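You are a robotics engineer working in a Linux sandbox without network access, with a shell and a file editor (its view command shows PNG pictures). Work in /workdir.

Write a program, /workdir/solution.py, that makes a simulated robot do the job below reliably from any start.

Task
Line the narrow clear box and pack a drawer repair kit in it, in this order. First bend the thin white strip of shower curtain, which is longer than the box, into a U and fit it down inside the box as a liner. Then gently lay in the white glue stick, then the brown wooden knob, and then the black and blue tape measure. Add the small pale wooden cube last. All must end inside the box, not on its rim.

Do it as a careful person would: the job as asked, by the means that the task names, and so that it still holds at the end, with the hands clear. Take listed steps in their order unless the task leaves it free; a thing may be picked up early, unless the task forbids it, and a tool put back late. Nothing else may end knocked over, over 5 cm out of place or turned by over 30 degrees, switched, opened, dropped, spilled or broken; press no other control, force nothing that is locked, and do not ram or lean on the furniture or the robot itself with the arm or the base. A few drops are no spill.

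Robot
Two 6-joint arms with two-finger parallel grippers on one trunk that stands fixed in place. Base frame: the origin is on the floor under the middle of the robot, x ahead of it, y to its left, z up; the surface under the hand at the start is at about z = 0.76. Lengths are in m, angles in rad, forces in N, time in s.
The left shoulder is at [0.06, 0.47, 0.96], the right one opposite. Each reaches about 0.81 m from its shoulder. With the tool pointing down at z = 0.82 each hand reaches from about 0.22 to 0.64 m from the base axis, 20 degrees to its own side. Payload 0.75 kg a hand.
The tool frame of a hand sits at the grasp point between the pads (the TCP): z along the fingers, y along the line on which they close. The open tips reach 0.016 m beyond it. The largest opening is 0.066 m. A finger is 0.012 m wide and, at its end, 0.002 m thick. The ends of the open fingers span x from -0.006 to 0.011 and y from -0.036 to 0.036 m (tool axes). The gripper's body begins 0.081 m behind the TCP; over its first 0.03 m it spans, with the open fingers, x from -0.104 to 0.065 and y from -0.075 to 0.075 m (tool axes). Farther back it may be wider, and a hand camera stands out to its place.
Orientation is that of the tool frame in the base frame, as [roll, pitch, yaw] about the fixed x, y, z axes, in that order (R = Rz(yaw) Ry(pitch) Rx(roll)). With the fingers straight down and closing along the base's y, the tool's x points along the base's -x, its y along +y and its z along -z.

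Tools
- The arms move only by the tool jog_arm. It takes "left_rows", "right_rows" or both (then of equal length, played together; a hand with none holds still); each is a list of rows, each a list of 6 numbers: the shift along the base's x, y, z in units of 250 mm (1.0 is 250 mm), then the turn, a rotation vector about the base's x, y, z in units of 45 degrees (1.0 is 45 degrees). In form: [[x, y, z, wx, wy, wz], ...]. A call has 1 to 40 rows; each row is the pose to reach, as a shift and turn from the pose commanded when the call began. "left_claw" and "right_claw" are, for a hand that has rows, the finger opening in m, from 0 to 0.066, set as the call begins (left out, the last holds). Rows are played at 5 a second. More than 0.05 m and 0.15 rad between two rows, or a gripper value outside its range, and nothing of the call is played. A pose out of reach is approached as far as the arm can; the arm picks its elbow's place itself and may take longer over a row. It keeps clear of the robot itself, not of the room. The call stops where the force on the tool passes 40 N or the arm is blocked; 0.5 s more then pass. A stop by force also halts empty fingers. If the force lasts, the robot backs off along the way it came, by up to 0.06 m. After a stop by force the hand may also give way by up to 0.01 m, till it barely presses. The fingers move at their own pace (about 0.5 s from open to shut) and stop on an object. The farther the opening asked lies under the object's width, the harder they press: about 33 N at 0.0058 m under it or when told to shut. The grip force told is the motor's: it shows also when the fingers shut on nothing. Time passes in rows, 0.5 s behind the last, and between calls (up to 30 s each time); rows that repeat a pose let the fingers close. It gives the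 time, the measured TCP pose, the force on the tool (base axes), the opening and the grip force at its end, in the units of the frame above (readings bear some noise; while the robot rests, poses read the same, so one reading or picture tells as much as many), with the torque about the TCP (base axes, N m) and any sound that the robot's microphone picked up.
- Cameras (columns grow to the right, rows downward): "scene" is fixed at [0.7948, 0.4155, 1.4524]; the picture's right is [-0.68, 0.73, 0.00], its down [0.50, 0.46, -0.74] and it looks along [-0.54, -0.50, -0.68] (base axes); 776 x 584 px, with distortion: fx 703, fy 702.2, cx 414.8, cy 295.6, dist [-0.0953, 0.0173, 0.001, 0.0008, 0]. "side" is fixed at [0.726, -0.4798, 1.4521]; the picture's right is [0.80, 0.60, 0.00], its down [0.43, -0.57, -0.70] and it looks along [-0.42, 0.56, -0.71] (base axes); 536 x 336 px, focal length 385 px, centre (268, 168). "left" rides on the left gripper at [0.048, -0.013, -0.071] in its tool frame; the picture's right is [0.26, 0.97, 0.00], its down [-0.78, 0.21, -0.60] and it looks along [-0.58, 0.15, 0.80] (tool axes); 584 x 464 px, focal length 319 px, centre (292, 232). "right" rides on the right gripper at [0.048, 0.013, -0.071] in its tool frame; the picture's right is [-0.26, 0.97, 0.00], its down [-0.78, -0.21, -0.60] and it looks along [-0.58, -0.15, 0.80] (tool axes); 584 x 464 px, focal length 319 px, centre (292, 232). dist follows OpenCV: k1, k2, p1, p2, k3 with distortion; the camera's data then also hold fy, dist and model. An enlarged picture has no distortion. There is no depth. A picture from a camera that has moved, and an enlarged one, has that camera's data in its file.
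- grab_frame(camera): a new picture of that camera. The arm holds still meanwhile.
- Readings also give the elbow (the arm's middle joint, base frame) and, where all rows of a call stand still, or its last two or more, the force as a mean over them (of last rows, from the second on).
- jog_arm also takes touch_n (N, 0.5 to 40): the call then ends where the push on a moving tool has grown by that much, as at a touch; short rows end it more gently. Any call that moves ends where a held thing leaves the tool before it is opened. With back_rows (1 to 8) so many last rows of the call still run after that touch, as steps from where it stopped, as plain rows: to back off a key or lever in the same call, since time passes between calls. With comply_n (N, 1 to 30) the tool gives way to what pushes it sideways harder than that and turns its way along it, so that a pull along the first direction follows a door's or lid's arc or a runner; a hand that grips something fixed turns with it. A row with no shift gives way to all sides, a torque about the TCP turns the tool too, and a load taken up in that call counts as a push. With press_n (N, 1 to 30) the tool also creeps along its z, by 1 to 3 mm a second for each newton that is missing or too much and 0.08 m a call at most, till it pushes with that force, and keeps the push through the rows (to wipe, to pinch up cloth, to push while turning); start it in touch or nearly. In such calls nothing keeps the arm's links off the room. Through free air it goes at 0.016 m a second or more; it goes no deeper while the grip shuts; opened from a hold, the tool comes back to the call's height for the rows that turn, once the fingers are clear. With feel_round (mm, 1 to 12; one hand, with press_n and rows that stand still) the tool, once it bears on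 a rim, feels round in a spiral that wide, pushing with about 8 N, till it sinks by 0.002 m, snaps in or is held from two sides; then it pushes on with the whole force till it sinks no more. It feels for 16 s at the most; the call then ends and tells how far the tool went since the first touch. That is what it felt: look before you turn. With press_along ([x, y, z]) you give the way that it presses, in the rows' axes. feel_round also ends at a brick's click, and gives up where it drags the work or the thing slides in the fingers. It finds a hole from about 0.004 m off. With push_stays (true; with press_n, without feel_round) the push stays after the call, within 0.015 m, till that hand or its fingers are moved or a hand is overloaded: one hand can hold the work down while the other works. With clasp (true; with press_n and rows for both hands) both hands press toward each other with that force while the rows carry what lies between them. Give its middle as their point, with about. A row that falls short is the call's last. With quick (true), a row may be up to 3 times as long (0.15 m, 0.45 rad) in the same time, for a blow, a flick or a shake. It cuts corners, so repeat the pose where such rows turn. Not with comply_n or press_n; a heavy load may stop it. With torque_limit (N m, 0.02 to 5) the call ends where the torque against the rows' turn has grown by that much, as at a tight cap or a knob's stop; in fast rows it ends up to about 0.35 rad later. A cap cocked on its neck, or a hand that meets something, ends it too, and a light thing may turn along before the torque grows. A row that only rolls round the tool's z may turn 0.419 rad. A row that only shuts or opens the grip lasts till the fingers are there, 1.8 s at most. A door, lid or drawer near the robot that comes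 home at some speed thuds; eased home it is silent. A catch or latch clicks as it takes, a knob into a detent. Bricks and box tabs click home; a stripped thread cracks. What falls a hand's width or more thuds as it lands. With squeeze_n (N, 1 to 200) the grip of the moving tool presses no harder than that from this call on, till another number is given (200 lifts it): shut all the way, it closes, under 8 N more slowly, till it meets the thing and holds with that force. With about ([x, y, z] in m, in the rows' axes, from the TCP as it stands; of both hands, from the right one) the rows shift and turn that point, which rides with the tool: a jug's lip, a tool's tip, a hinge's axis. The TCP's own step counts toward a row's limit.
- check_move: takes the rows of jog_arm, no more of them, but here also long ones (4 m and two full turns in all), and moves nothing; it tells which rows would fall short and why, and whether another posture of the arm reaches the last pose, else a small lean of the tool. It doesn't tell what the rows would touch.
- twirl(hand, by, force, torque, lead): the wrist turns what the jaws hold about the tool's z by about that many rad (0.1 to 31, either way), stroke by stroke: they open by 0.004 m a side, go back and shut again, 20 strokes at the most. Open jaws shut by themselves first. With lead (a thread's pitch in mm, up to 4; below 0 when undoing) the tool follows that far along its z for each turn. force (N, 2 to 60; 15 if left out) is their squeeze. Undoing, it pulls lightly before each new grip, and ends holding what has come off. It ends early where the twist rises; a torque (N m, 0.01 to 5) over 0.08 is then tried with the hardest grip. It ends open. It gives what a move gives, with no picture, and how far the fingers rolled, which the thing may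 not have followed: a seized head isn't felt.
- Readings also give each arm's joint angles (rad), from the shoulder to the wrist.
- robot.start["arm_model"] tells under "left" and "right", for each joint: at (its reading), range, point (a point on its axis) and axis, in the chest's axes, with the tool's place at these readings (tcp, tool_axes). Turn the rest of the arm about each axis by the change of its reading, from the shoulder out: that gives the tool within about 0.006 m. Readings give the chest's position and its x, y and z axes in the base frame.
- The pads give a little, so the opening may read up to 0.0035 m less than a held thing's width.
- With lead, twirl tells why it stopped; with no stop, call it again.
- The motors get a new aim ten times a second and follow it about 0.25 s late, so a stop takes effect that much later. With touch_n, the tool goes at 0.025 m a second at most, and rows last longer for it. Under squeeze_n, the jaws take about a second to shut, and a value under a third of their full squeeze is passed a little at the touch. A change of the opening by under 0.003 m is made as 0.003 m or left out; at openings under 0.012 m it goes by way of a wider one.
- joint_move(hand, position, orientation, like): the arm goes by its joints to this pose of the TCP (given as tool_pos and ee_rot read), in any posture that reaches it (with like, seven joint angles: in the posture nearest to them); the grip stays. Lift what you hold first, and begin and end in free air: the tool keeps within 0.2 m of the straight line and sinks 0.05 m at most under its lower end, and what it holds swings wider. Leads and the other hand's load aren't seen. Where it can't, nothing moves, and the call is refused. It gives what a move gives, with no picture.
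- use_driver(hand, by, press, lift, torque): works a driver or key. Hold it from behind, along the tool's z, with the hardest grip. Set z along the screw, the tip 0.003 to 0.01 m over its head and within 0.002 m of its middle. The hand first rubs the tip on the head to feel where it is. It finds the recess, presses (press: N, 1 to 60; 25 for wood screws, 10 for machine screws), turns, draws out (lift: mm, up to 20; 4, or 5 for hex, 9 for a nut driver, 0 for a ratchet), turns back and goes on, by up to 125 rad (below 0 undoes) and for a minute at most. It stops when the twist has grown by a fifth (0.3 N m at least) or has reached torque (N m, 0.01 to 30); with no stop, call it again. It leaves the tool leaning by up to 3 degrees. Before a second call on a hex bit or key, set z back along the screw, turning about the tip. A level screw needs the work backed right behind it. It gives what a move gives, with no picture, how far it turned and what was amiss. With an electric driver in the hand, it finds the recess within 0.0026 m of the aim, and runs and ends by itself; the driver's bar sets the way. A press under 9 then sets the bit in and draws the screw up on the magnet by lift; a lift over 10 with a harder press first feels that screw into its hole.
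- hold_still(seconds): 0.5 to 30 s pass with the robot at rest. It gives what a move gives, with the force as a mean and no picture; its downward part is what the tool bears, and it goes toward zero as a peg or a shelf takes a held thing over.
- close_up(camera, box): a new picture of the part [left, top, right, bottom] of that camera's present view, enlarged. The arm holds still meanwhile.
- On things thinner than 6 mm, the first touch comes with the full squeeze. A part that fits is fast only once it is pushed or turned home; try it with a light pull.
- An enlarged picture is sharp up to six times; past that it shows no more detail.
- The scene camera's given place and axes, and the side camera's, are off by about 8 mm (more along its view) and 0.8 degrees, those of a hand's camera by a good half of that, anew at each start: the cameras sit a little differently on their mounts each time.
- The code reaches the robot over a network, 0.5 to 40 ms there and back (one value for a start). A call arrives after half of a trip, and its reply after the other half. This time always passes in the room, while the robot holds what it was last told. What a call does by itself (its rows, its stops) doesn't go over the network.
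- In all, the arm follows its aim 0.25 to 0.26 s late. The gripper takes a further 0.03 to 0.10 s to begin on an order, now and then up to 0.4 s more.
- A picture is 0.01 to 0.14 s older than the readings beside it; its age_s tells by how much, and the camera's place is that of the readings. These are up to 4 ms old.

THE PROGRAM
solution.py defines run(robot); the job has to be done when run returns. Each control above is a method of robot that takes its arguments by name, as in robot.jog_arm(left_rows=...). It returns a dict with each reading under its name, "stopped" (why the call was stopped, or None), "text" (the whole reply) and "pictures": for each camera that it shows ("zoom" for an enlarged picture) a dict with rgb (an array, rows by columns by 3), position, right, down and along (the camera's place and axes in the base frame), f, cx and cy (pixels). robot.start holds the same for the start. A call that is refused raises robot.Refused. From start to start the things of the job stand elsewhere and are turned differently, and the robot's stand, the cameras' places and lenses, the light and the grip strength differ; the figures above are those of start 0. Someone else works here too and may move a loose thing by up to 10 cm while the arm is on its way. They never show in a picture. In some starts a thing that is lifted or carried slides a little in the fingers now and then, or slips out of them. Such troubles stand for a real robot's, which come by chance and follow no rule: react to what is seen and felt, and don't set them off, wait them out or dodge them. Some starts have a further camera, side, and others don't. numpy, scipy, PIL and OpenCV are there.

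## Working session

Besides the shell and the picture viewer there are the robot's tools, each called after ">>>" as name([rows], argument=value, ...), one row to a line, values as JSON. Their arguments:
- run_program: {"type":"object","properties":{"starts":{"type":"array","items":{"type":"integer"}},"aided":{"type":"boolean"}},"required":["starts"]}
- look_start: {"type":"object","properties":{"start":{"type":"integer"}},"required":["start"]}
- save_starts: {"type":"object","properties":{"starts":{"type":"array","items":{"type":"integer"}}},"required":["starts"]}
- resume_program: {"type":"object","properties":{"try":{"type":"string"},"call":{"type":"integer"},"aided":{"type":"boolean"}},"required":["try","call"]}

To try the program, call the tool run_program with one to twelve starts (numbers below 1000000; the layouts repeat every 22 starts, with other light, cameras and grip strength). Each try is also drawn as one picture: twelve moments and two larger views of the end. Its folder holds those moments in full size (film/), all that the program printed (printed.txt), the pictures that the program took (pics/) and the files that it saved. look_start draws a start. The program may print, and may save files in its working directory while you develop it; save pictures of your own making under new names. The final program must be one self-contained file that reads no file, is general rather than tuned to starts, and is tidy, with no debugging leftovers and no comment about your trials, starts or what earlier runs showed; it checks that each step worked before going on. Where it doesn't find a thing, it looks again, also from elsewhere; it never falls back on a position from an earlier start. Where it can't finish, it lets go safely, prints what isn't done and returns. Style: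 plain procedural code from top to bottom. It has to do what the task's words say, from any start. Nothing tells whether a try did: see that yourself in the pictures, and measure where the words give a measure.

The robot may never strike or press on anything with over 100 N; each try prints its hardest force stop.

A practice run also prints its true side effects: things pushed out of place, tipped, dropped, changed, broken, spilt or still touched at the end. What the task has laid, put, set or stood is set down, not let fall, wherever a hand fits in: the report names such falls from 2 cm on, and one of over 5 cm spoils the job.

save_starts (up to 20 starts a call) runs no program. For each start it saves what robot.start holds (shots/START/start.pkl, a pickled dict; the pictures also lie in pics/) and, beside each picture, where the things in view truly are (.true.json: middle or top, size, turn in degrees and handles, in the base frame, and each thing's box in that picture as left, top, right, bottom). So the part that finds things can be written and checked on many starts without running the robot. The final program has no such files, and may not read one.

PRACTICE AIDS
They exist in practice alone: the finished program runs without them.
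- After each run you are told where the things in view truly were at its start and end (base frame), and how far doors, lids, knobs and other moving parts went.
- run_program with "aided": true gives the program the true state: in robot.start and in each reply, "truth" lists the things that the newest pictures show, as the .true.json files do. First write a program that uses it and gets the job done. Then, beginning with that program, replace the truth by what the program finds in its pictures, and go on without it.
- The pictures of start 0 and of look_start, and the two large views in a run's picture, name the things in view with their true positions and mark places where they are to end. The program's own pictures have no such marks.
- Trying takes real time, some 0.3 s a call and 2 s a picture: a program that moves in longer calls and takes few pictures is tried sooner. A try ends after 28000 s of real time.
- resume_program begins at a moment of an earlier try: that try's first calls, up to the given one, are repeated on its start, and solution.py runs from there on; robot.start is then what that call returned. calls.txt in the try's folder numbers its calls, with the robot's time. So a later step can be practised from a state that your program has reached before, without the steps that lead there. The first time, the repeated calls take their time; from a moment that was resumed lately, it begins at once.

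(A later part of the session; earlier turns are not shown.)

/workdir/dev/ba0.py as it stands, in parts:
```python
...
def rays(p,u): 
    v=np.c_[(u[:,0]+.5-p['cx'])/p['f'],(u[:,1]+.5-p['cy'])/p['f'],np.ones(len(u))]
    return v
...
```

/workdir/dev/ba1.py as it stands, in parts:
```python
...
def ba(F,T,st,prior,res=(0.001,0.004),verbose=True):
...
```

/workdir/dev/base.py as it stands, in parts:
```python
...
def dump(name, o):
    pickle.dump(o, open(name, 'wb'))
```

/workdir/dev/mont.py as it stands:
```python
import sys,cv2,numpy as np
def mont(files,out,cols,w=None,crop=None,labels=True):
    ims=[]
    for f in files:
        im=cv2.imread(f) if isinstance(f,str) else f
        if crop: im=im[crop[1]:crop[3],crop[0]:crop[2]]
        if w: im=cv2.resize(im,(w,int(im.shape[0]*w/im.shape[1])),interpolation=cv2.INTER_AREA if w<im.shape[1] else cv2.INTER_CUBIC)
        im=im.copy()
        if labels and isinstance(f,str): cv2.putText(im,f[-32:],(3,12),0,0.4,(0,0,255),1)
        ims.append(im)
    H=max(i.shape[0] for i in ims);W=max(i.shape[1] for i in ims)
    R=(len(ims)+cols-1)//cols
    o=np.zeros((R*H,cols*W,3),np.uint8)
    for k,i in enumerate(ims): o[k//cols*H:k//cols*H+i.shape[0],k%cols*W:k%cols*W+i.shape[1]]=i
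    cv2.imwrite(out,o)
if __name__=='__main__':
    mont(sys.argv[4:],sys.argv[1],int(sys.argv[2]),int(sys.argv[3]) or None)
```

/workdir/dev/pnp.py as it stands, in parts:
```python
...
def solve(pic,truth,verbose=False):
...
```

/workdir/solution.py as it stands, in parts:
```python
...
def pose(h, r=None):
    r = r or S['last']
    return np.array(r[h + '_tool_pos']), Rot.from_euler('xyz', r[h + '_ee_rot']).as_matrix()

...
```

View /tmp/m.png

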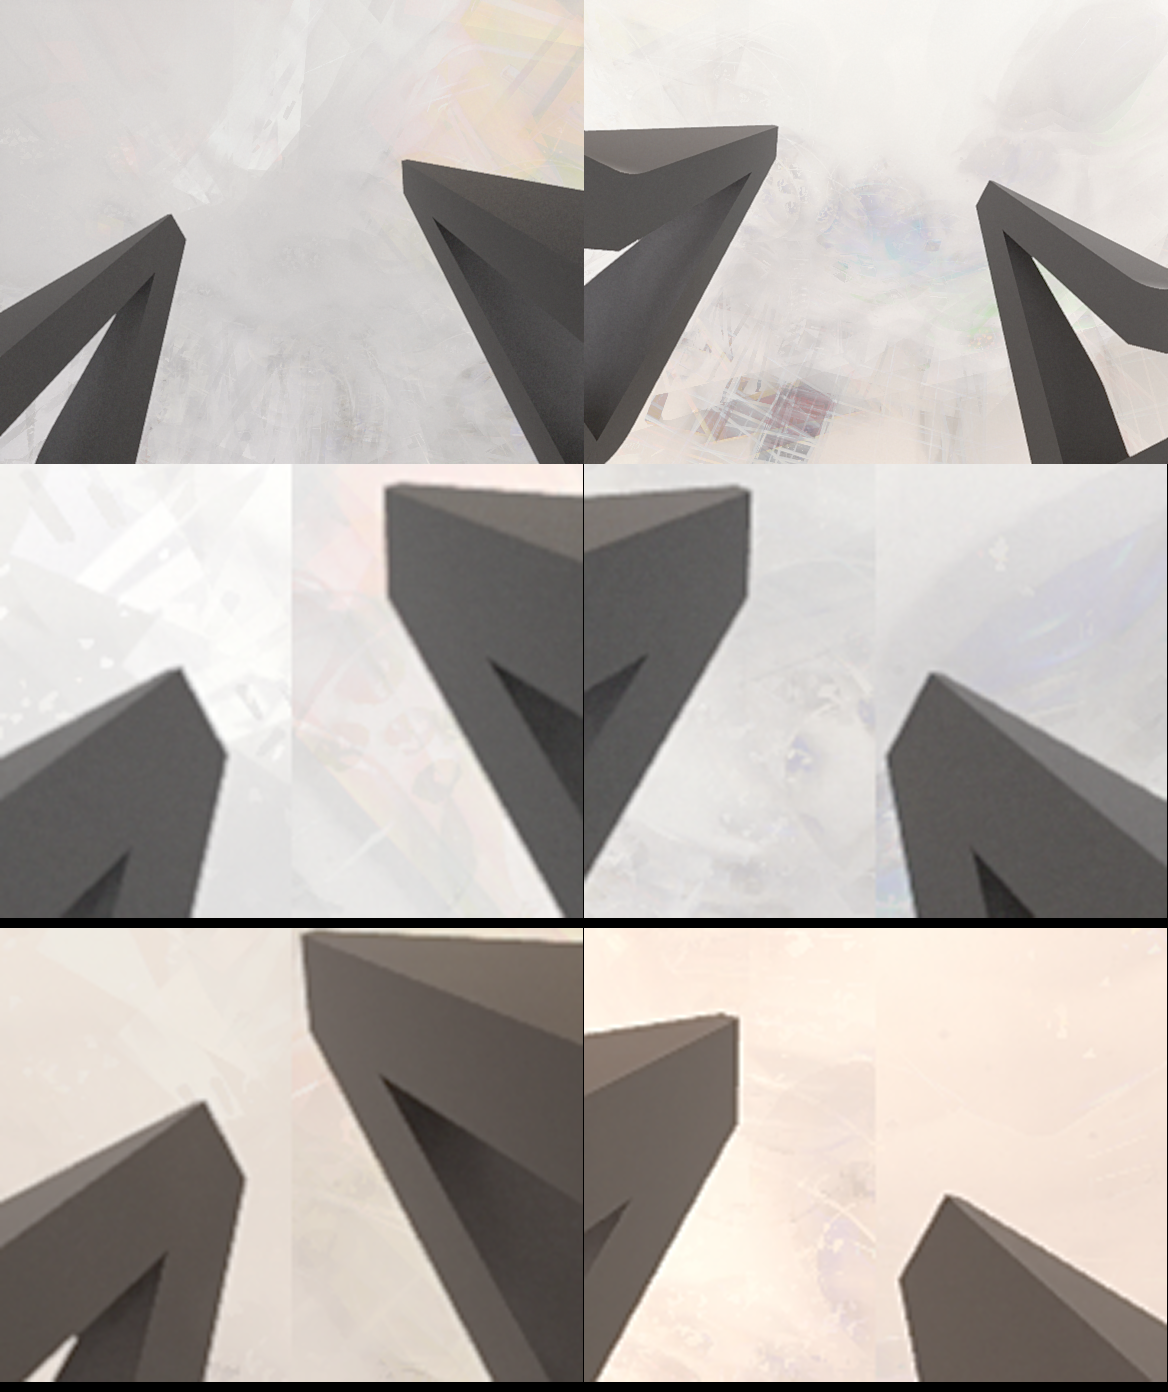

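```bash
cd /workdir; cat > dev/fm2.py <<'E'
from ba1 import *
from mont import mont
e=1e-6
D=[]
for s in (0,2,3):
    d=f'runs/006_start{s}'
    st,out=pickle.load(open(d+'/cal.pkl','rb'));F,T=pickle.load(open(d+'/ft.pkl','rb'))
    th,x,P,C,R,cnt=ba(F,T,st,np.r_[[.05]*5,.1,0.001,.02,.02,.02,.02,e,[e]*6,[.005]*3,[.01]*3],verbose=False)
    pickle.dump((th,x,P,C,R,cnt),open(d+'/ba.pkl','wb'))
    for k,h in enumerate(('right','left')):
        f=[f for f in F if f['h']==h][0]
        g=np.percentile([o['pic']['rgb'].max(2) for o in out if o['h']==h][:14],75,axis=0).astype(np.float32)
        big=cv2.resize(g,None,fx=4,fy=4,interpolation=cv2.INTER_CUBIC)
        cs,_=cv2.findContours((big<120).astype(np.uint8),cv2.RETR_EXTERNAL,cv2.CHAIN_APPROX_NONE)
        cs=sorted(cs,key=len)[-2:]
        mt=f['mt']+th[k,18:21];mR=Rot.from_rotvec(th[k,21:24]).as_matrix()@f['mR']
        D.append(dict(s=s,h=h,g=g,mt=mt,mR=mR,pic={a:b for a,b in f['o']['pic'].items() if a!='rgb'},mt0=f['mt'],mR0=f['mR']))
        o=f'{s} {h} mt {mt*1e3} mt0 {f["mt"]*1e3}'
        for c in sorted(cs,key=lambda c:c[:,0,0].mean()):
            pl=(cv2.approxPolyDP(c,6,True)[:,0]+.5)/4-.5
            pl=pl[(pl[:,1]<260)&(pl[:,0]>100)&(pl[:,0]<480)]
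            v=rays(f['o']['pic'],pl)@mR.T
            X=mt+v*((0.016-mt[2])/v[:,2])[:,None]
            o+='  '+str((X[:,:2]*1e3).round(1).tolist())
        print(o)
pickle.dump(D,open('/tmp/fing.pkl','wb'))
E
python3 dev/fm2.py | grep -v med
```

```text
0 right mt [ 49.71  16.24 -61.66] mt0 [ 48.85  13.82 -70.16]  [[9.1, -31.5], [8.5, -35.7], [-1.0, -31.7]]  [[9.2, 34.5], [-0.7, 34.2], [9.0, 36.3]]
0 left mt [ 44.26 -14.78 -73.89] mt0 [ 47.79 -13.75 -70.33]  [[8.1, -33.9], [6.8, -39.9], [-1.9, -33.7]]  [[8.1, 31.6], [-1.8, 31.7], [-17.6, 62.4], [-16.7, 62.3]]
2 right mt [ 43.92  12.96 -65.87] mt0 [ 47.8   13.8  -70.37]  [[7.7, -32.1], [-2.3, -32.2]]  [[7.4, 34.8], [-3.3, 34.7]]
2 left mt [ 47.24  -9.87 -67.93] mt0 [ 48.76 -13.62 -70.77]  [[8.6, -33.7], [8.7, -35.0], [-1.7, -33.5]]  [[8.4, 32.7], [-1.6, 32.9], [7.8, 37.3]]
3 right mt [ 46.81  14.44 -78.85] mt0 [ 49.24  13.52 -68.58]  [[8.0, -32.7], [-17.1, -62.1], [-3.0, -33.5], [-1.0, -32.6]]  [[8.4, 33.1], [-1.3, 32.8]]
3 left mt [ 49.82 -10.64 -62.73] mt0 [ 48.79 -13.29 -70.84]  [[8.1, -33.6], [8.1, -35.0], [-2.5, -33.5]]  [[8.3, 33.5], [-2.0, 33.8], [8.2, 35.8]]
```

```bash
cd /workdir; cat > dev/fm3.py <<'E'
import pickle,numpy as np,cv2
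from mont import mont
D=pickle.load(open('/tmp/fing.pkl','rb'));ims=[]
for d in D[2:6]:
  for y in(-.033,.033):
    X,Z=np.meshgrid(np.arange(-.04,.04,.0002),np.arange(-.06,.02,.0002))
    P=np.stack([X,0*X+y,Z],-1);q=(P-d['mt'])@d['mR'];p=d['pic']
    u=(q[...,:2]/q[...,2:]*p['f']+[p['cx']-.5,p['cy']-.5]).astype(np.float32)
    g=cv2.remap(d['g'],u,None,cv2.INTER_LINEAR)
    o=[]
    for z in (0.012,0.0,-0.015,-0.03):
        row=g[int((z+.06)/.0002)]; i=np.where((row[:-1]>120)&(row[1:]<=120))[0]
        o.append((X[0,i]*1e3).round(1).tolist())
    print(d['s'],d['h'],y,o)
    im=cv2.cvtColor((255*(g/255).clip(0,1)**.45).astype(np.uint8),cv2.COLOR_GRAY2BGR)
    im[::50,::5]=(0,0,255);im[::5,::50]=(0,0,255);ims.append(im)
mont(ims,'/tmp/m.png',4)
E
python3 dev/fm3.py
```

```text
2 right -0.033 [[-4.4], [-7.0], [-10.2], [-13.4, 9.2, 29.2]]
2 right 0.033 [[37.8], [-0.6, 38.0], [-2.4, 38.0], [-4.2, 38.2]]
2 left -0.033 [[-1.0], [-2.2], [-4.0], [-5.6]]
2 left 0.033 [[-2.8], [-5.2], [-8.2], [-11.2, 10.6, 37.2]]
3 right -0.033 [[-3.2], [-5.8], [-9.2], [-12.2, 9.8]]
3 right 0.033 [[-2.4], [-3.2], [-4.2], [-5.2]]
3 left -0.033 [[-1.4], [-2.8], [-4.4], [-6.0]]
3 left 0.033 [[-1.6], [-4.2], [-7.2], [-10.2, 11.2, 34.2]]
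```

View /tmp/m.png

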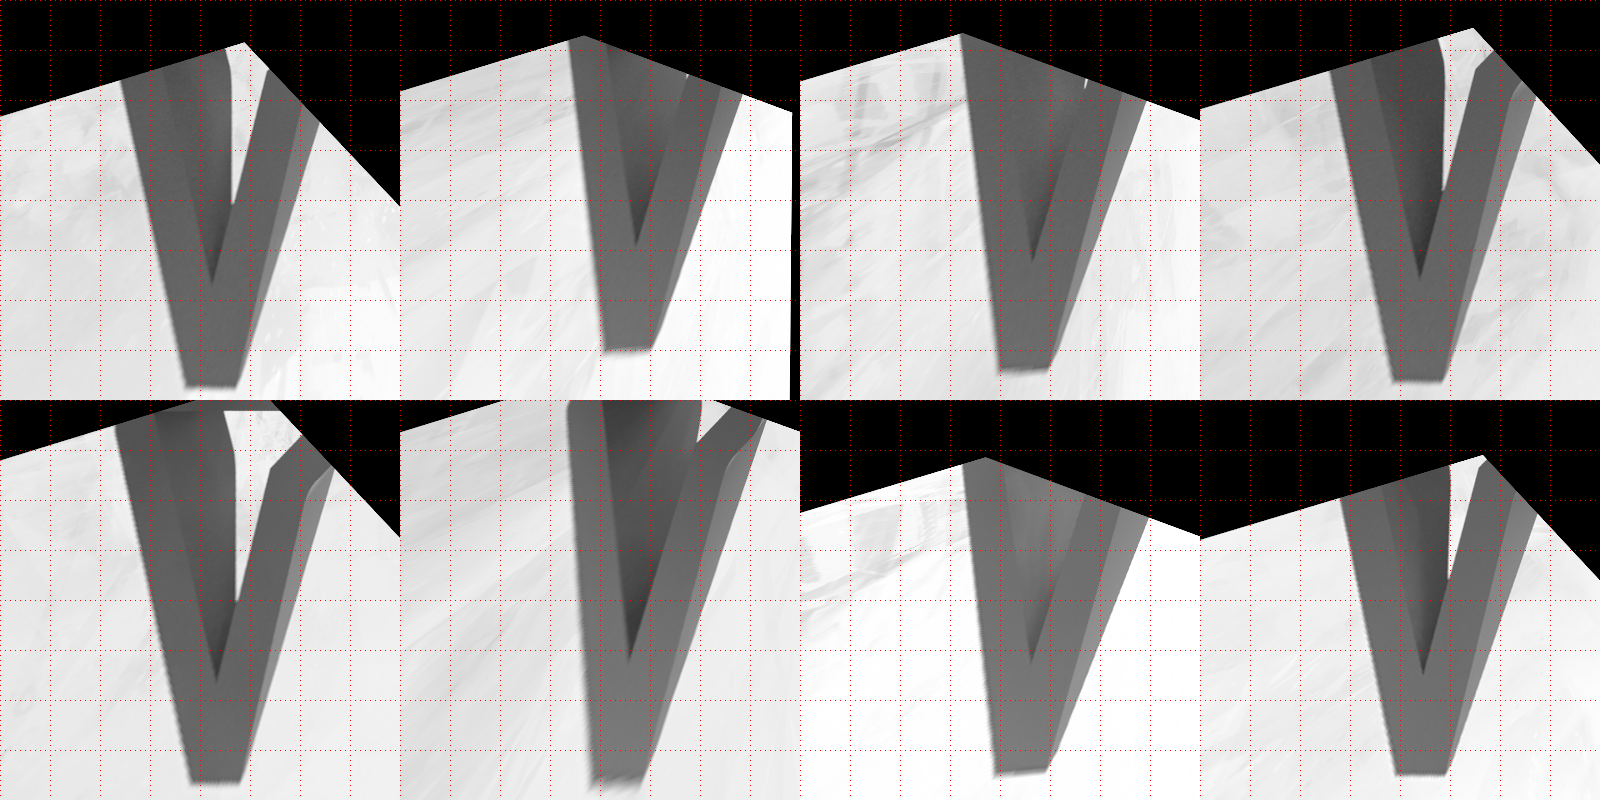

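```bash
cd /workdir; mkdir -p src; cat > src/10_head.py <<'E'
import itertools

import cv2
import numpy as np
from scipy import ndimage, optimize
from scipy.spatial.transform import Rotation

HANDS = ("right", "left")
SIDE = {"right": -1.0, "left": 1.0}
UP = np.array([0.0, 0.0, 1.0])
DOWN = np.diag([-1.0, 1.0, -1.0])         # fingers straight down, closing along the base's y
OPEN = 0.066
TIP = np.array([0.0032, 0.0, 0.016])      # middle of the fingertips in the tool frame
JOINTS = [0, 1, 3, 4, 5, 6]               # the readings hold a dummy third joint
FRICTION = np.array([2.0, 14.0, 6.0, 2.0, 3.0, 2.5]) * 1e-3   # rad that a joint trails its command

state = {}   # the robot, its last readings, the arms' models and what is known of the table


class Trouble(Exception):
    """A step that could not be done."""


def turn(vector):
    return Rotation.from_rotvec(vector).as_matrix()


def turn_of(matrix):
    return Rotation.from_matrix(matrix).as_rotvec()


def unit(v):
    return v / np.linalg.norm(v, axis=-1, keepdims=True)


def heading(yaw):
    return np.array([np.cos(yaw), np.sin(yaw), 0.0])


def upright(matrix):
    u, _, v = np.linalg.svd(matrix)
    return u @ v

E
cat > src/20_arm.py <<'E'

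# ---------------------------------------------------------------- arms

def make_arm(start, hand):
    """The arm's geometry, with no joint offsets or camera shift known yet."""
    model, chest = start["arm_model"][hand], np.array(start["chest position"])
    return dict(at=np.array(model["at"])[JOINTS], point=np.array(model["point"])[JOINTS] + chest,
                axis=unit(np.array(model["axis"])[JOINTS]), range=np.array(model["range"])[JOINTS],
                tcp=np.array(model["tcp"]) + chest, axes=upright(np.array(model["tool_axes"]).T),
                error=np.zeros(12), play=np.zeros(6))


def forward(arm, q):
    """Place, axes and Jacobian of the tool at these joint angles."""
    R, shift, axes, points = np.eye(3), np.zeros(3), [], []
    for step, point, axis in zip(turn(arm["axis"] * (q - arm["at"])[:, None]), arm["point"], arm["axis"]):
        axes.append(R @ axis)
        points.append(R @ point + shift)
        shift, R = shift + R @ (point - step @ point), R @ step
    p, axes = R @ arm["tcp"] + shift, np.array(axes)
    return p, R @ arm["axes"], np.vstack([np.cross(axes, p - np.array(points)).T, axes.T])


def inverse(arm, p, R, q):
    """Joint angles near q that give this pose, or None."""
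    for _ in range(40):
        at, axes, J = forward(arm, q)
        miss = np.r_[p - at, turn_of(R @ axes.T)]
        if np.abs(miss).max() < 2e-5:
            return q
        step = np.linalg.solve(J.T @ J + 1e-5 * np.eye(6), J.T @ miss)
        q = q + step * min(1.0, 0.4 / np.abs(step).max())
        q[2] = max(q[2], 0.1)
    return None


def read_joints(hand):
    """The joint angles as the motors read them, refined by the finer reading of the tool's pose."""
    reply = state["reply"]
    q = np.array(reply[hand + "_joint angles"])[JOINTS]
    R = Rotation.from_euler("xyz", reply[hand + "_ee_rot"]).as_matrix()
    at, axes, J = forward(state[hand], q)
    miss = np.r_[(np.array(reply[hand + "_tool_pos"]) - at) * 10, turn_of(R @ axes.T)]
    J = J * np.array([10, 10, 10, 1, 1, 1])[:, None]
    return q + np.linalg.solve(J.T @ J + np.eye(6), J.T @ miss)


def tool_pose(hand):
    """Where the tool truly is."""
    return forward(state[hand], read_joints(hand) + state[hand]["error"][:6])[:2]


def gap(hand):
    return state["reply"][hand + "_finger_gap"]


def posture(hand, p, R, near=None, elbow=0.5):
    """The readings that put the tool truly at this pose, or None where that is at the edge of the arm's reach."""
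    arm = state[hand]
    if near is None:
        out = p - arm["point"][0]
        yaw = np.arctan2(R[1, 1], R[0, 1]) - np.pi / 2
        swing = -SIDE[hand] * np.arctan2(out[1], out[0])
        roll = swing + SIDE[hand] * yaw
        near = np.array([swing, 0.3, 1.4, 0.0, 1.4, np.arctan2(np.sin(roll), np.cos(roll))])
    q = inverse(arm, p, R, near + arm["error"][:6])
    if q is None:
        return None
    q = q - arm["error"][:6]
    inside = np.all(q > arm["range"][:, 0] + 0.08) and np.all(q < arm["range"][:, 1] - 0.08)
    return q if inside and q[2] > elbow else None


def play(hand, path, claw=None, pressing=False, **options):
    """Run through these joint readings, each joint led by as much as its friction makes it trail."""
    arm = state[hand]
    for first in range(0, len(path), 30):
        q = before = read_joints(hand)
        origin, axes, _ = forward(arm, q + arm["play"])
        lead, rows = arm["play"], [np.zeros(6)]
        for target in path[first:first + 30]:
            lead = np.clip(lead + 8 * (target - q), -FRICTION, FRICTION)
            q = target
            p, R, _ = forward(arm, q + lead)
            row = np.r_[p - origin, turn_of(R @ axes.T)]
            step = row - rows[-1]
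            parts = int(max(np.linalg.norm(step[:3]) / 0.048, np.linalg.norm(step[3:]) / 0.145)) + 1
            rows += [row - step * k / parts for k in range(parts - 1, -1, -1)]
        call = {hand + "_rows": (np.array(rows[1:41]) / np.repeat([0.25, np.pi / 4], 3)).tolist(), **options}
        if claw is not None:
            call[hand + "_claw"] = float(claw)
        reply = state["reply"] = state["robot"].jog_arm(**call)
        now = read_joints(hand)
        if reply["stopped"] or "approached as far" in reply["text"]:
            arm["play"] = np.zeros(6)
            return reply["stopped"] or "out of reach"
        arm["play"] = q + lead - now
        if not pressing:
            arm["play"] = np.where(np.abs(now - before) > 0.004, lead, np.clip(arm["play"], -FRICTION, FRICTION))
    return None


def line(hand, poses, step):
    """Joint readings along straight lines through these poses, by the joints where a line leaves the reach."""
    q, (p0, R0), path = read_joints(hand), tool_pose(hand), []
    for p1, R1 in poses:
        w = turn_of(R1 @ R0.T)
        count = int(max(np.linalg.norm(p1 - p0) / step, np.linalg.norm(w) / (4 * step))) + 1
        part = [q]
        for k in np.arange(1, count + 1) / count:
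            part.append(posture(hand, p0 + k * (p1 - p0), turn(k * w) @ R0, part[-1], elbow=0.4))
            if part[-1] is None or np.abs(part[-1] - part[-2]).max() > 0.5:
                end = posture(hand, p1, R1, elbow=0.4)
                if end is None:
                    raise Trouble("a place is out of the %s arm's reach" % hand)
                part = list(np.linspace(q, end, max(count, int(np.abs(end - q).max() / 0.08) + 1) + 1))
                break
        path += part[1:]
        q, p0, R0 = path[-1], p1, R1
    return path


def move(hand, p, R, step=0.03, within=None, **options):
    """Move straight to a pose and, if asked, correct it till it is that near. Returns why it stopped, or None."""
    stopped = play(hand, line(hand, [(p, R)], step), **options)
    for _ in range(4 if within else 0):
        at, axes = tool_pose(hand)
        if stopped or max(np.linalg.norm(p - at), 0.1 * np.linalg.norm(turn_of(R @ axes.T))) < within:
            break
        stopped = play(hand, line(hand, [(p, R)], step))
    return stopped


def grip(hand, opening, rows=3, **options):
    """Set the fingers while the arm keeps its command."""
    call = {hand + "_rows": [[0.0] * 6] * rows, hand + "_claw": float(opening)}
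    before = read_joints(hand)
    state["reply"] = state["robot"].jog_arm(**call, **options)
    state[hand]["play"] = state[hand]["play"] + before - read_joints(hand)

E
cat > src/30_cal.py <<'E'

# ---------------------------------------------------------------- cameras

def camera_axes(picture):
    return upright(np.array([picture["right"], picture["down"], picture["along"]]).T)


def place_camera(view, error):
    """True place and axes of a hand's camera, given the joint offsets and the camera's shift on its mount."""
    p, R, _ = forward(state[view["hand"]], view["q"] + error[:6])
    return p + R @ (view["mount"] + error[6:9]), R @ turn(error[9:]) @ view["mount_axes"]


def look(hand, box=None):
    """A picture of the hand's camera, with the camera's true pose."""
    robot = state["robot"]
    state["reply"] = robot.hold_still(seconds=0.5)
    reply = robot.grab_frame(camera=hand) if box is None else robot.close_up(camera=hand, box=box)
    picture = next(iter(reply["pictures"].values()))
    q = read_joints(hand)
    p, R, _ = forward(state[hand], q)
    view = dict(hand=hand, q=q, gap=gap(hand), rgb=np.asarray(picture["rgb"]), f=picture["f"],
                centre=np.array([picture["cx"], picture["cy"]]) - 0.5,
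                mount=(np.array(picture["position"]) - p) @ R, mount_axes=R.T @ camera_axes(picture))
    view["C"], view["R"] = place_camera(view, state[hand]["error"])
    return view


def project(view, points):
    local = (points - view["C"]) @ view["R"]
    return local[..., :2] / np.maximum(local[..., 2:], 1e-3) * view["f"] + view["centre"]


def sight(view, pixels):
    """The directions of these pixels in the camera's own axes."""
    flat = (pixels - view["centre"]) / view["f"]
    return unit(np.concatenate([flat, np.ones_like(flat[..., :1])], axis=-1))


def back_project(view, pixels, height):
    ray = sight(view, pixels) @ view["R"].T
    return view["C"] + ray * (height - view["C"][2]) / np.minimum(ray[..., 2:], -1e-3)


def find_fingertips(views):
    """The open fingers' outline in a hand's pictures, and the pixel in the middle of each fingertip's edge."""
    bright = np.percentile([view["rgb"].max(axis=2) for view in views], 75, axis=0).astype(np.float32)
    level = 0.5 * (np.percentile(bright, 5) + np.percentile(bright, 70))
    fine = cv2.resize(bright, None, fx=4, fy=4, interpolation=cv2.INTER_CUBIC) < level
    edges = []
    for outline in cv2.findContours(fine.astype(np.uint8), cv2.RETR_EXTERNAL, cv2.CHAIN_APPROX_NONE)[0]:
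        corners = (cv2.approxPolyDP(outline, 5, True)[:, 0] + 0.5) / 4 - 0.5
        edges += zip(corners, np.roll(corners, 1, axis=0))
    edges = np.array(edges)
    ends = back_project(dict(views[0], C=views[0]["mount"] * [1, 1, -1], R=views[0]["mount_axes"] * [[1], [1], [-1]]),
                        edges, -TIP[2])[..., :2]
    tips = []
    for side in (-1, 1):
        miss = (np.linalg.norm(np.abs(ends[:, 0] - ends[:, 1]) - [0.01, 0], axis=1)
                + 0.25 * np.linalg.norm(ends.mean(axis=1) - [TIP[0], side * OPEN / 2], axis=1))
        if miss.min() < 0.006:
            tips.append((TIP + [0, side * views[0]["gap"] / 2, 0], edges[miss.argmin()].mean(axis=0)))
    return bright < level, tips


def find_features(view, fingers):
    free = cv2.dilate(fingers.astype(np.uint8), np.ones((11, 11), np.uint8)) == 0
    sift = cv2.SIFT_create(1000, contrastThreshold=0.008, edgeThreshold=8, enable_precise_upscale=True)
    points, words = sift.detectAndCompute(cv2.cvtColor(view["rgb"], cv2.COLOR_RGB2GRAY), free.astype(np.uint8))
    if len(points) < 2:
        return np.eye(3), np.eye(3, 128, dtype=np.float32), np.ones(3)
    return (sight(view, np.array([point.pt for point in points])), np.sqrt(words / words.sum(axis=1, keepdims=True)),
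            np.array([max(1.0, point.size / 4) for point in points]))


def match_features(views, features, slack):
    """Like features of two pictures whose rays meet, to within slack (rad), at about the table's level."""
    matches = []
    for a, b in itertools.combinations(range(len(views)), 2):
        base = views[b]["C"] - views[a]["C"]
        if np.linalg.norm(base) < 0.02:
            continue
        likeness = features[a][1] @ features[b][1].T
        i, j = np.arange(len(likeness)), likeness.argmax(axis=1)
        best, mutual = likeness[i, j], likeness.argmax(axis=0)[j] == i
        likeness[i, j] = 0
        keep = mutual & (1 - best < 0.7 * (1 - likeness.max(axis=1)))
        i, j = i[keep], j[keep]
        ray_a, ray_b = features[a][0][i] @ views[a]["R"].T, features[b][0][j] @ views[b]["R"].T
        point, miss = meet(views[a]["C"], ray_a, views[b]["C"], ray_b)
        keep = (np.abs(miss) < slack) & (np.abs(point[:, 2] - 0.8) < 0.1 + 2 * slack)
        if keep.sum() >= 5:
            matches += [(a, b, *features[a][0][k], *features[b][0][m], max(features[a][2][k], features[b][2][m]))
                        for k, m in zip(i[keep], j[keep])]
    return np.array(matches).reshape(-1, 9)


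def meet(from_a, ray_a, from_b, ray_b):
    """Where pairs of rays come nearest, and the angle by which they miss each other."""
    base, normal = from_b - from_a, np.cross(ray_a, ray_b)
    reach = (np.cross(base, ray_b) * normal).sum(axis=1) / ((normal ** 2).sum(axis=1) + 1e-12)
    lever = np.hypot(np.linalg.norm(np.cross(base, ray_a), axis=1), np.linalg.norm(np.cross(base, ray_b), axis=1))
    return from_a + reach[:, None] * ray_a, (normal * base).sum(axis=1) / (lever + 1e-9)


def calibrate(views):
    """Fit both arms' joint offsets and camera mounts so that the pictures agree; then measure the table's level."""
    spread = np.tile([0.02, 0.01, 0.01, 0.05, 0.05, 0.08] + [0.005] * 3 + [0.01] * 3, 2)
    sample, tips = {}, {}
    for hand in HANDS:
        own = [view for view in views if view["hand"] == hand]
        sample[hand] = own[0]
        state[hand]["fingers"], tips[hand] = find_fingertips(own)
    features = [find_features(view, state[view["hand"]]["fingers"]) for view in views]

    def crossings(errors, matches):
        for view in views:
            view["C"], view["R"] = place_camera(view, errors.reshape(2, 12)[HANDS.index(view["hand"])])
        C, R = np.array([view["C"] for view in views]), np.array([view["R"] for view in views])
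        a, b = matches[:, :2].T.astype(int)
        return meet(C[a], np.einsum("nij,nj->ni", R[a], matches[:, 2:5]),
                    C[b], np.einsum("nij,nj->ni", R[b], matches[:, 5:8]))

    def misses(errors, matches, scale):
        miss = crossings(errors, matches)[1] * views[0]["f"] / matches[:, 8] / scale
        parts = [np.sign(miss) * np.sqrt(np.log1p(miss ** 2)), errors / spread]
        for hand, error in zip(HANDS, errors.reshape(2, 12)):
            own = dict(sample[hand], C=sample[hand]["mount"] + error[6:9], R=turn(error[9:]) @ sample[hand]["mount_axes"])
            parts += [project(own, tip) - pixel for tip, pixel in tips[hand]]
        return np.concatenate(parts)

    errors = np.concatenate([state[hand]["error"] for hand in HANDS])
    for slack, scales in ((0.1, (8, 3, 1)), (0.01, (0.7,))):
        matches = match_features(views, features, slack)
        if len(matches) < 100:
            return False
        for scale in scales:
            errors = optimize.least_squares(misses, errors, x_scale=spread, args=(matches, scale), max_nfev=12).x
        points, miss = crossings(errors, matches)
    for hand, error in zip(HANDS, errors.reshape(2, 12)):
        state[hand]["error"] = error
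    good = np.abs(miss) * views[0]["f"] < 0.7
    levels = np.arange(0.74, 0.78, 0.0002)
    counts = np.exp(-0.5 * ((points[good, 2] - levels[:, None]) / 0.001) ** 2).sum(axis=1)
    state["table"] = levels[counts.argmax()]
    state["dbg"] = (len(matches), good.sum(), points[good], matches[good])
    return good.sum() > 300


SURVEY = [   # for the right hand, mirrored for the left: x, y, z, lean sideways, lean forward, yaw
    (0.30, -0.12, 1.08, 0.0, 0.0, 0.0), (0.27, -0.04, 1.04, 0.15, 0.15, 0.15), (0.33, -0.02, 0.97, 0.45, -0.1, -0.2),
    (0.36, -0.06, 0.94, 0.3, -0.45, 0.1), (0.38, -0.10, 0.98, 0.0, 0.1, 0.7), (0.40, -0.16, 1.00, -0.2, 0.2, 1.2),
    (0.35, -0.22, 0.95, -0.3, 0.3, 0.5), (0.30, -0.24, 1.02, 0.1, 0.35, 0.0), (0.40, -0.22, 0.94, 0.4, 0.2, -0.5),
    (0.42, -0.28, 1.02, 0.1, 0.1, -1.0), (0.32, -0.34, 1.00, -0.1, -0.1, -0.3), (0.30, -0.36, 1.06, 0.0, 0.25, 0.3)]


def survey_pose(hand, x, y, z, sideways, ahead, yaw):
    mirror = -SIDE[hand]
    return np.array([x, mirror * y, z]), turn([mirror * sideways, 0, 0]) @ turn([0, ahead, 0]) @ turn(mirror * yaw * UP) @ DOWN


def park(hand):
    move(hand, *survey_pose(hand, *SURVEY[-1]))


def survey():
    """Look over the table from many sides with each hand in turn."""
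    views = []
    park("left")
    for hand in HANDS:
        for stop in SURVEY:
            move(hand, *survey_pose(hand, *stop), claw=OPEN)
            views.append(look(hand))
    return views

E
cat > dev/dbg.py <<'E'

import pickle, time, os
np.set_printoptions(suppress=True, linewidth=200, precision=4)
LOG = open("log.txt", "w")
def log(*a):
    print(*a, file=LOG); LOG.flush()
def dump(name, o):
    pickle.dump(o, open(name, "wb"))
def begin(robot):
    state.update(robot=robot, reply=robot.start)
    for hand in HANDS: state[hand] = make_arm(robot.start, hand)
def snap():
    return {k: v for k, v in state.items() if k not in ("robot", "reply")}
def truth(name, r=None):
    for t in (r or state["robot"].grab_frame(camera="scene"))["truth"]:
        if t["name"] == name and "centre" in t: return t
_move = move
def move(hand, p, R, *a, **k):
    s = _move(hand, p, R, *a, **k)
    at, ax = tool_pose(hand)
    log("move", hand, p, "err", ((at - p) * 1e3).round(1), np.degrees(turn_of(ax @ R.T)).round(1), "F", state["reply"][hand + "_contact_force"], "gap", gap(hand), "t", state["reply"]["time_s"], s, k)
    return s
E
cat > dev/e5.py <<'E'
def run(robot):
    begin(robot)
    log(os.cpu_count(), os.getcwd())
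    views = survey()
    dump("survey.pkl", (robot.start, views))
    t = time.time(); ok = calibrate(views); log(ok, time.time() - t, state["table"], state["dbg"][:2], [state[h]["error"] for h in HANDS])
    dump("state.pkl", snap())
    for h in HANDS:
        for p in ([0.36, SIDE[h] * 0.1, 0.9], [0.36, SIDE[h] * 0.1, 0.85], [0.36, SIDE[h] * 0.1, 0.9], [0.4, SIDE[h] * 0.03, 0.9], [0.4, SIDE[h] * 0.03, 0.86], [0.405, SIDE[h] * 0.03, 0.86], [0.3, SIDE[h] * 0.25, 0.9], [0.3, SIDE[h] * 0.25, 0.86]):
            for k in range(3):
                move(h, np.array(p), DOWN, step=0.015)
        park(h)
E
cat src/10* src/20* src/30* dev/dbg.py dev/e5.py > solution.py; cat > dev/t1.py <<'E'
import pickle
exec(open('solution.py').read().replace('"log.txt"','"/tmp/log.txt"'))
st=pickle.load(open('shots/0/start.pkl','rb'))
class Rb: start=st
begin(Rb)
for h in HANDS:
    for s in SURVEY: print(h,posture(h,*survey_pose(h,*s),elbow=0.1))
E
python3 dev/t1.py
```

```text
right [0.9702 0.2336 1.1977 0.0006 1.7106 0.9695]
right [1.0316 0.3839 1.1221 0.2061 1.5846 0.8776]
right [0.9687 0.3218 1.508  0.2119 0.891  1.0924]
right [ 1.0329  0.2821  1.6993 -0.3706  0.712   1.2281]
right [0.8283 0.5288 1.0761 0.0737 1.6051 0.1276]
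right [ 0.744   0.5888  0.9305 -0.0096  1.9047 -0.4385]
right [ 0.7211  0.4133  1.4225 -0.017   1.7272  0.267 ]
right [0.6011 0.0619 1.6731 0.2759 1.6453 0.5701]
right [0.4297 0.2768 1.6767 0.4707 1.2488 0.7229]
right [0.4215 0.1973 1.456  0.1327 1.5395 1.4081]
right [ 0.5588 -0.226   2.0252 -0.1417  1.313   0.8872]
right [ 0.3642 -0.1636  1.7749  0.0899  1.7644  0.0703]
left [0.9697 0.2323 1.1999 0.0008 1.7099 0.969 ]
left [1.0312 0.3824 1.1247 0.2063 1.5837 0.877 ]
left [0.9683 0.3206 1.5099 0.2123 0.8904 1.0917]
left [ 1.0325  0.2811  1.701  -0.3704  0.7113  1.2279]
left [0.8276 0.5272 1.079  0.0738 1.6039 0.1267]
left [ 0.7431  0.5871  0.9336 -0.0097  1.9033 -0.4395]
left [ 0.7203  0.4121  1.4246 -0.0171  1.7264  0.2662]
left [0.6002 0.061  1.6746 0.2758 1.6451 0.5691]
left [0.4289 0.2761 1.6779 0.4709 1.2487 0.7219]
left [0.4207 0.1969 1.4568 0.1328 1.5392 1.4074]
left [ 0.5577 -0.2268  2.0263 -0.1416  1.3127  0.8861]
left [ 0.3627 -0.1643  1.776   0.0897  1.7644  0.0688]
```

>>> run_program(starts=[0,2,3])

```text
start 0: the program ran to its end; ended at 137 s after 123 calls; force stops 0; side effects: none; picture: runs/007_start0/film.png
truly, at the start (base frame, m): shower curtain scrap middle [0.37, -0.2, 0.761], its own corners [[0.264, -0.178, 0.76], [0.268, -0.238, 0.76], [0.476, -0.222, 0.76], [0.472, -0.162, 0.76]], 100% lying open; ring box top [0.4, 0.0, 0.764], turned -90.0 degrees; glue stick middle [0.28, 0.0, 0.774], turned 0.0 degrees; old wooden knob middle [0.42, 0.259, 0.773], turned -31.0 degrees; tape measure middle [0.333, 0.239, 0.793], turned -162.0 degrees; wooden block middle [0.459, -0.262, 0.772], turned -40.0 degrees; ring box middle [0.4, 0.0, 0.79], turned -90.0 degrees; trial board middle [0.28, 0.0, 0.764], turned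 -90.0 degrees; gem cluster middle [0.524, -0.178, 0.763], turned -15.0 degrees; gem cluster middle [0.552, -0.116, 0.763], turned -70.0 degrees; clear gem middle [0.528, 0.063, 0.767], turned -137.0 degrees; clear gem middle [0.549, 0.047, 0.767], turned -8.0 degrees; gem cluster middle [0.537, -0.337, 0.763], turned 40.0 degrees; clear gem middle [0.536, 0.088, 0.767], turned 155.0 degrees; white dish middle [0.555, 0.075, 0.773], turned -90.0 degrees; clear gem middle [0.557, 0.071, 0.767], turned -133.0 degrees
truly, at the end (base frame, m): shower curtain scrap middle [0.37, -0.2, 0.761], its own corners [[0.264, -0.178, 0.76], [0.268, -0.238, 0.76], [0.476, -0.222, 0.76], [0.472, -0.162, 0.76]], 100% lying open; ring box top [0.4, 0.0, 0.764], turned -90.0 degrees; glue stick middle [0.28, 0.0, 0.774], turned 0.0 degrees; old wooden knob middle [0.42, 0.259, 0.773], turned -31.0 degrees; tape measure middle [0.333, 0.239, 0.793], turned -162.0 degrees; wooden block middle [0.459, -0.262, 0.772], turned -40.0 degrees; ring box middle [0.4, 0.0, 0.79], turned -90.0 degrees; gem cluster middle [0.537, -0.337, 0.763], turned 40.0 degrees; green dish middle [0.555, 0.375, 0.773], turned -90.0 degrees; orange gem middle [0.53, 0.242, 0.767], turned 91.0 degrees; gem cluster middle [0.562, -0.395, 0.763], turned -82.0 degrees; black gem middle [0.532, 0.205, 0.767], turned 67.0 degrees; black gem middle [0.552, 0.231, 0.767], turned -136.0 degrees; blue gem middle [0.563, 0.252, 0.767], turned -90.0 degrees; blue dish middle [0.555, 0.225, 0.773], turned -90.0 degrees; gem cluster middle [0.524, -0.178, 0.763], turned -15.0 degrees

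start 2: the program ran to its end; ended at 135 s after 123 calls; force stops 0; side effects: none; picture: runs/007_start2/film.png
truly, at the start (base frame, m): shower curtain scrap middle [0.37, -0.2, 0.761], its own corners [[0.264, -0.178, 0.76], [0.268, -0.238, 0.76], [0.476, -0.222, 0.76], [0.472, -0.162, 0.76]], 100% lying open; ring box top [0.407, 0.002, 0.764], turned -97.0 degrees; glue stick middle [0.28, 0.0, 0.774], turned 0.0 degrees; old wooden knob middle [0.307, 0.18, 0.773], turned 177.0 degrees; tape measure middle [0.407, 0.311, 0.793], turned 20.0 degrees; wooden block middle [0.342, -0.266, 0.772], turned 161.0 degrees; ring box middle [0.407, 0.002, 0.79], turned -97.0 degrees; trial board middle [0.28, 0.0, 0.764], turned -90.0 degrees; gem cluster middle [0.524, -0.178, 0.763], turned -15.0 degrees; gem cluster middle [0.552, -0.116, 0.763], turned -70.0 degrees; clear gem middle [0.528, 0.063, 0.767], turned -137.0 degrees; clear gem middle [0.536, 0.088, 0.767], turned 155.0 degrees; black gem middle [0.532, 0.205, 0.767], turned 67.0 degrees; white dish middle [0.555, 0.075, 0.773], turned -90.0 degrees; clear gem middle [0.549, 0.047, 0.767], turned -8.0 degrees; clear gem middle [0.557, 0.071, 0.767], turned -133.0 degrees
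truly, at the end (base frame, m): shower curtain scrap middle [0.37, -0.2, 0.761], its own corners [[0.264, -0.178, 0.76], [0.268, -0.238, 0.76], [0.476, -0.222, 0.76], [0.472, -0.162, 0.76]], 100% lying open; ring box top [0.442, 0.058, 0.764], turned -96.0 degrees; glue stick middle [0.28, 0.0, 0.774], turned 0.0 degrees; old wooden knob middle [0.307, 0.18, 0.773], turned 177.0 degrees; tape measure middle [0.407, 0.311, 0.793], turned 20.0 degrees; wooden block middle [0.342, -0.266, 0.772], turned 161.0 degrees; ring box middle [0.442, 0.058, 0.79], turned -96.0 degrees; gem cluster middle [0.537, -0.337, 0.763], turned 40.0 degrees; green dish middle [0.555, 0.375, 0.773], turned -90.0 degrees; orange gem middle [0.53, 0.242, 0.767], turned 91.0 degrees; black gem middle [0.532, 0.205, 0.767], turned 67.0 degrees; gem cluster middle [0.562, -0.395, 0.763], turned -82.0 degrees; black gem middle [0.552, 0.231, 0.767], turned -136.0 degrees; blue gem middle [0.563, 0.252, 0.767], turned -90.0 degrees; blue dish middle [0.555, 0.225, 0.773], turned -90.0 degrees; orange gem middle [0.559, 0.209, 0.767], turned -83.0 degrees

start 3: the program ran to its end; ended at 136 s after 123 calls; force stops 0; side effects: none; picture: runs/007_start3/film.png
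truly, at the start (base frame, m): shower curtain scrap middle [0.37, -0.2, 0.761], its own corners [[0.264, -0.178, 0.76], [0.268, -0.238, 0.76], [0.476, -0.222, 0.76], [0.472, -0.162, 0.76]], 100% lying open; ring box top [0.404, 0.019, 0.764], turned 97.0 degrees; glue stick middle [0.28, 0.0, 0.774], turned 0.0 degrees; old wooden knob middle [0.393, 0.16, 0.773], turned 146.0 degrees; tape measure middle [0.322, 0.232, 0.793], turned -104.0 degrees; wooden block middle [0.235, -0.369, 0.772], turned 129.0 degrees; ring box middle [0.404, 0.019, 0.79], turned 97.0 degrees; gem cluster middle [0.524, -0.178, 0.763], turned -15.0 degrees; gem cluster middle [0.552, -0.116, 0.763], turned -70.0 degrees; trial board middle [0.28, 0.0, 0.764], turned -90.0 degrees; gem cluster middle [0.537, -0.337, 0.763], turned 40.0 degrees; clear gem middle [0.549, 0.047, 0.767], turned -8.0 degrees; clear gem middle [0.528, 0.063, 0.767], turned -137.0 degrees; gem cluster middle [0.562, -0.396, 0.763], turned -82.0 degrees; clear gem middle [0.557, 0.071, 0.767], turned -133.0 degrees; white dish middle [0.555, 0.075, 0.773], turned -90.0 degrees
truly, at the end (base frame, m): shower curtain scrap middle [0.37, -0.2, 0.761], its own corners [[0.264, -0.178, 0.76], [0.268, -0.238, 0.76], [0.476, -0.222, 0.76], [0.472, -0.162, 0.76]], 100% lying open; ring box top [0.404, 0.019, 0.764], turned 97.0 degrees; glue stick middle [0.28, 0.0, 0.774], turned 0.0 degrees; old wooden knob middle [0.393, 0.16, 0.773], turned 146.0 degrees; tape measure middle [0.322, 0.232, 0.793], turned -104.0 degrees; wooden block middle [0.235, -0.369, 0.772], turned 129.0 degrees; ring box middle [0.404, 0.019, 0.79], turned 97.0 degrees; gem cluster middle [0.537, -0.337, 0.763], turned 40.0 degrees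; green dish middle [0.555, 0.375, 0.773], turned -90.0 degrees; orange gem middle [0.53, 0.242, 0.767], turned 91.0 degrees; gem cluster middle [0.562, -0.396, 0.763], turned -82.0 degrees; black gem middle [0.532, 0.205, 0.767], turned 67.0 degrees; black gem middle [0.552, 0.231, 0.767], turned -136.0 degrees; blue gem middle [0.563, 0.252, 0.767], turned -90.0 degrees; blue dish middle [0.555, 0.225, 0.773], turned -90.0 degrees; gem cluster middle [0.524, -0.178, 0.763], turned -15.0 degrees
```

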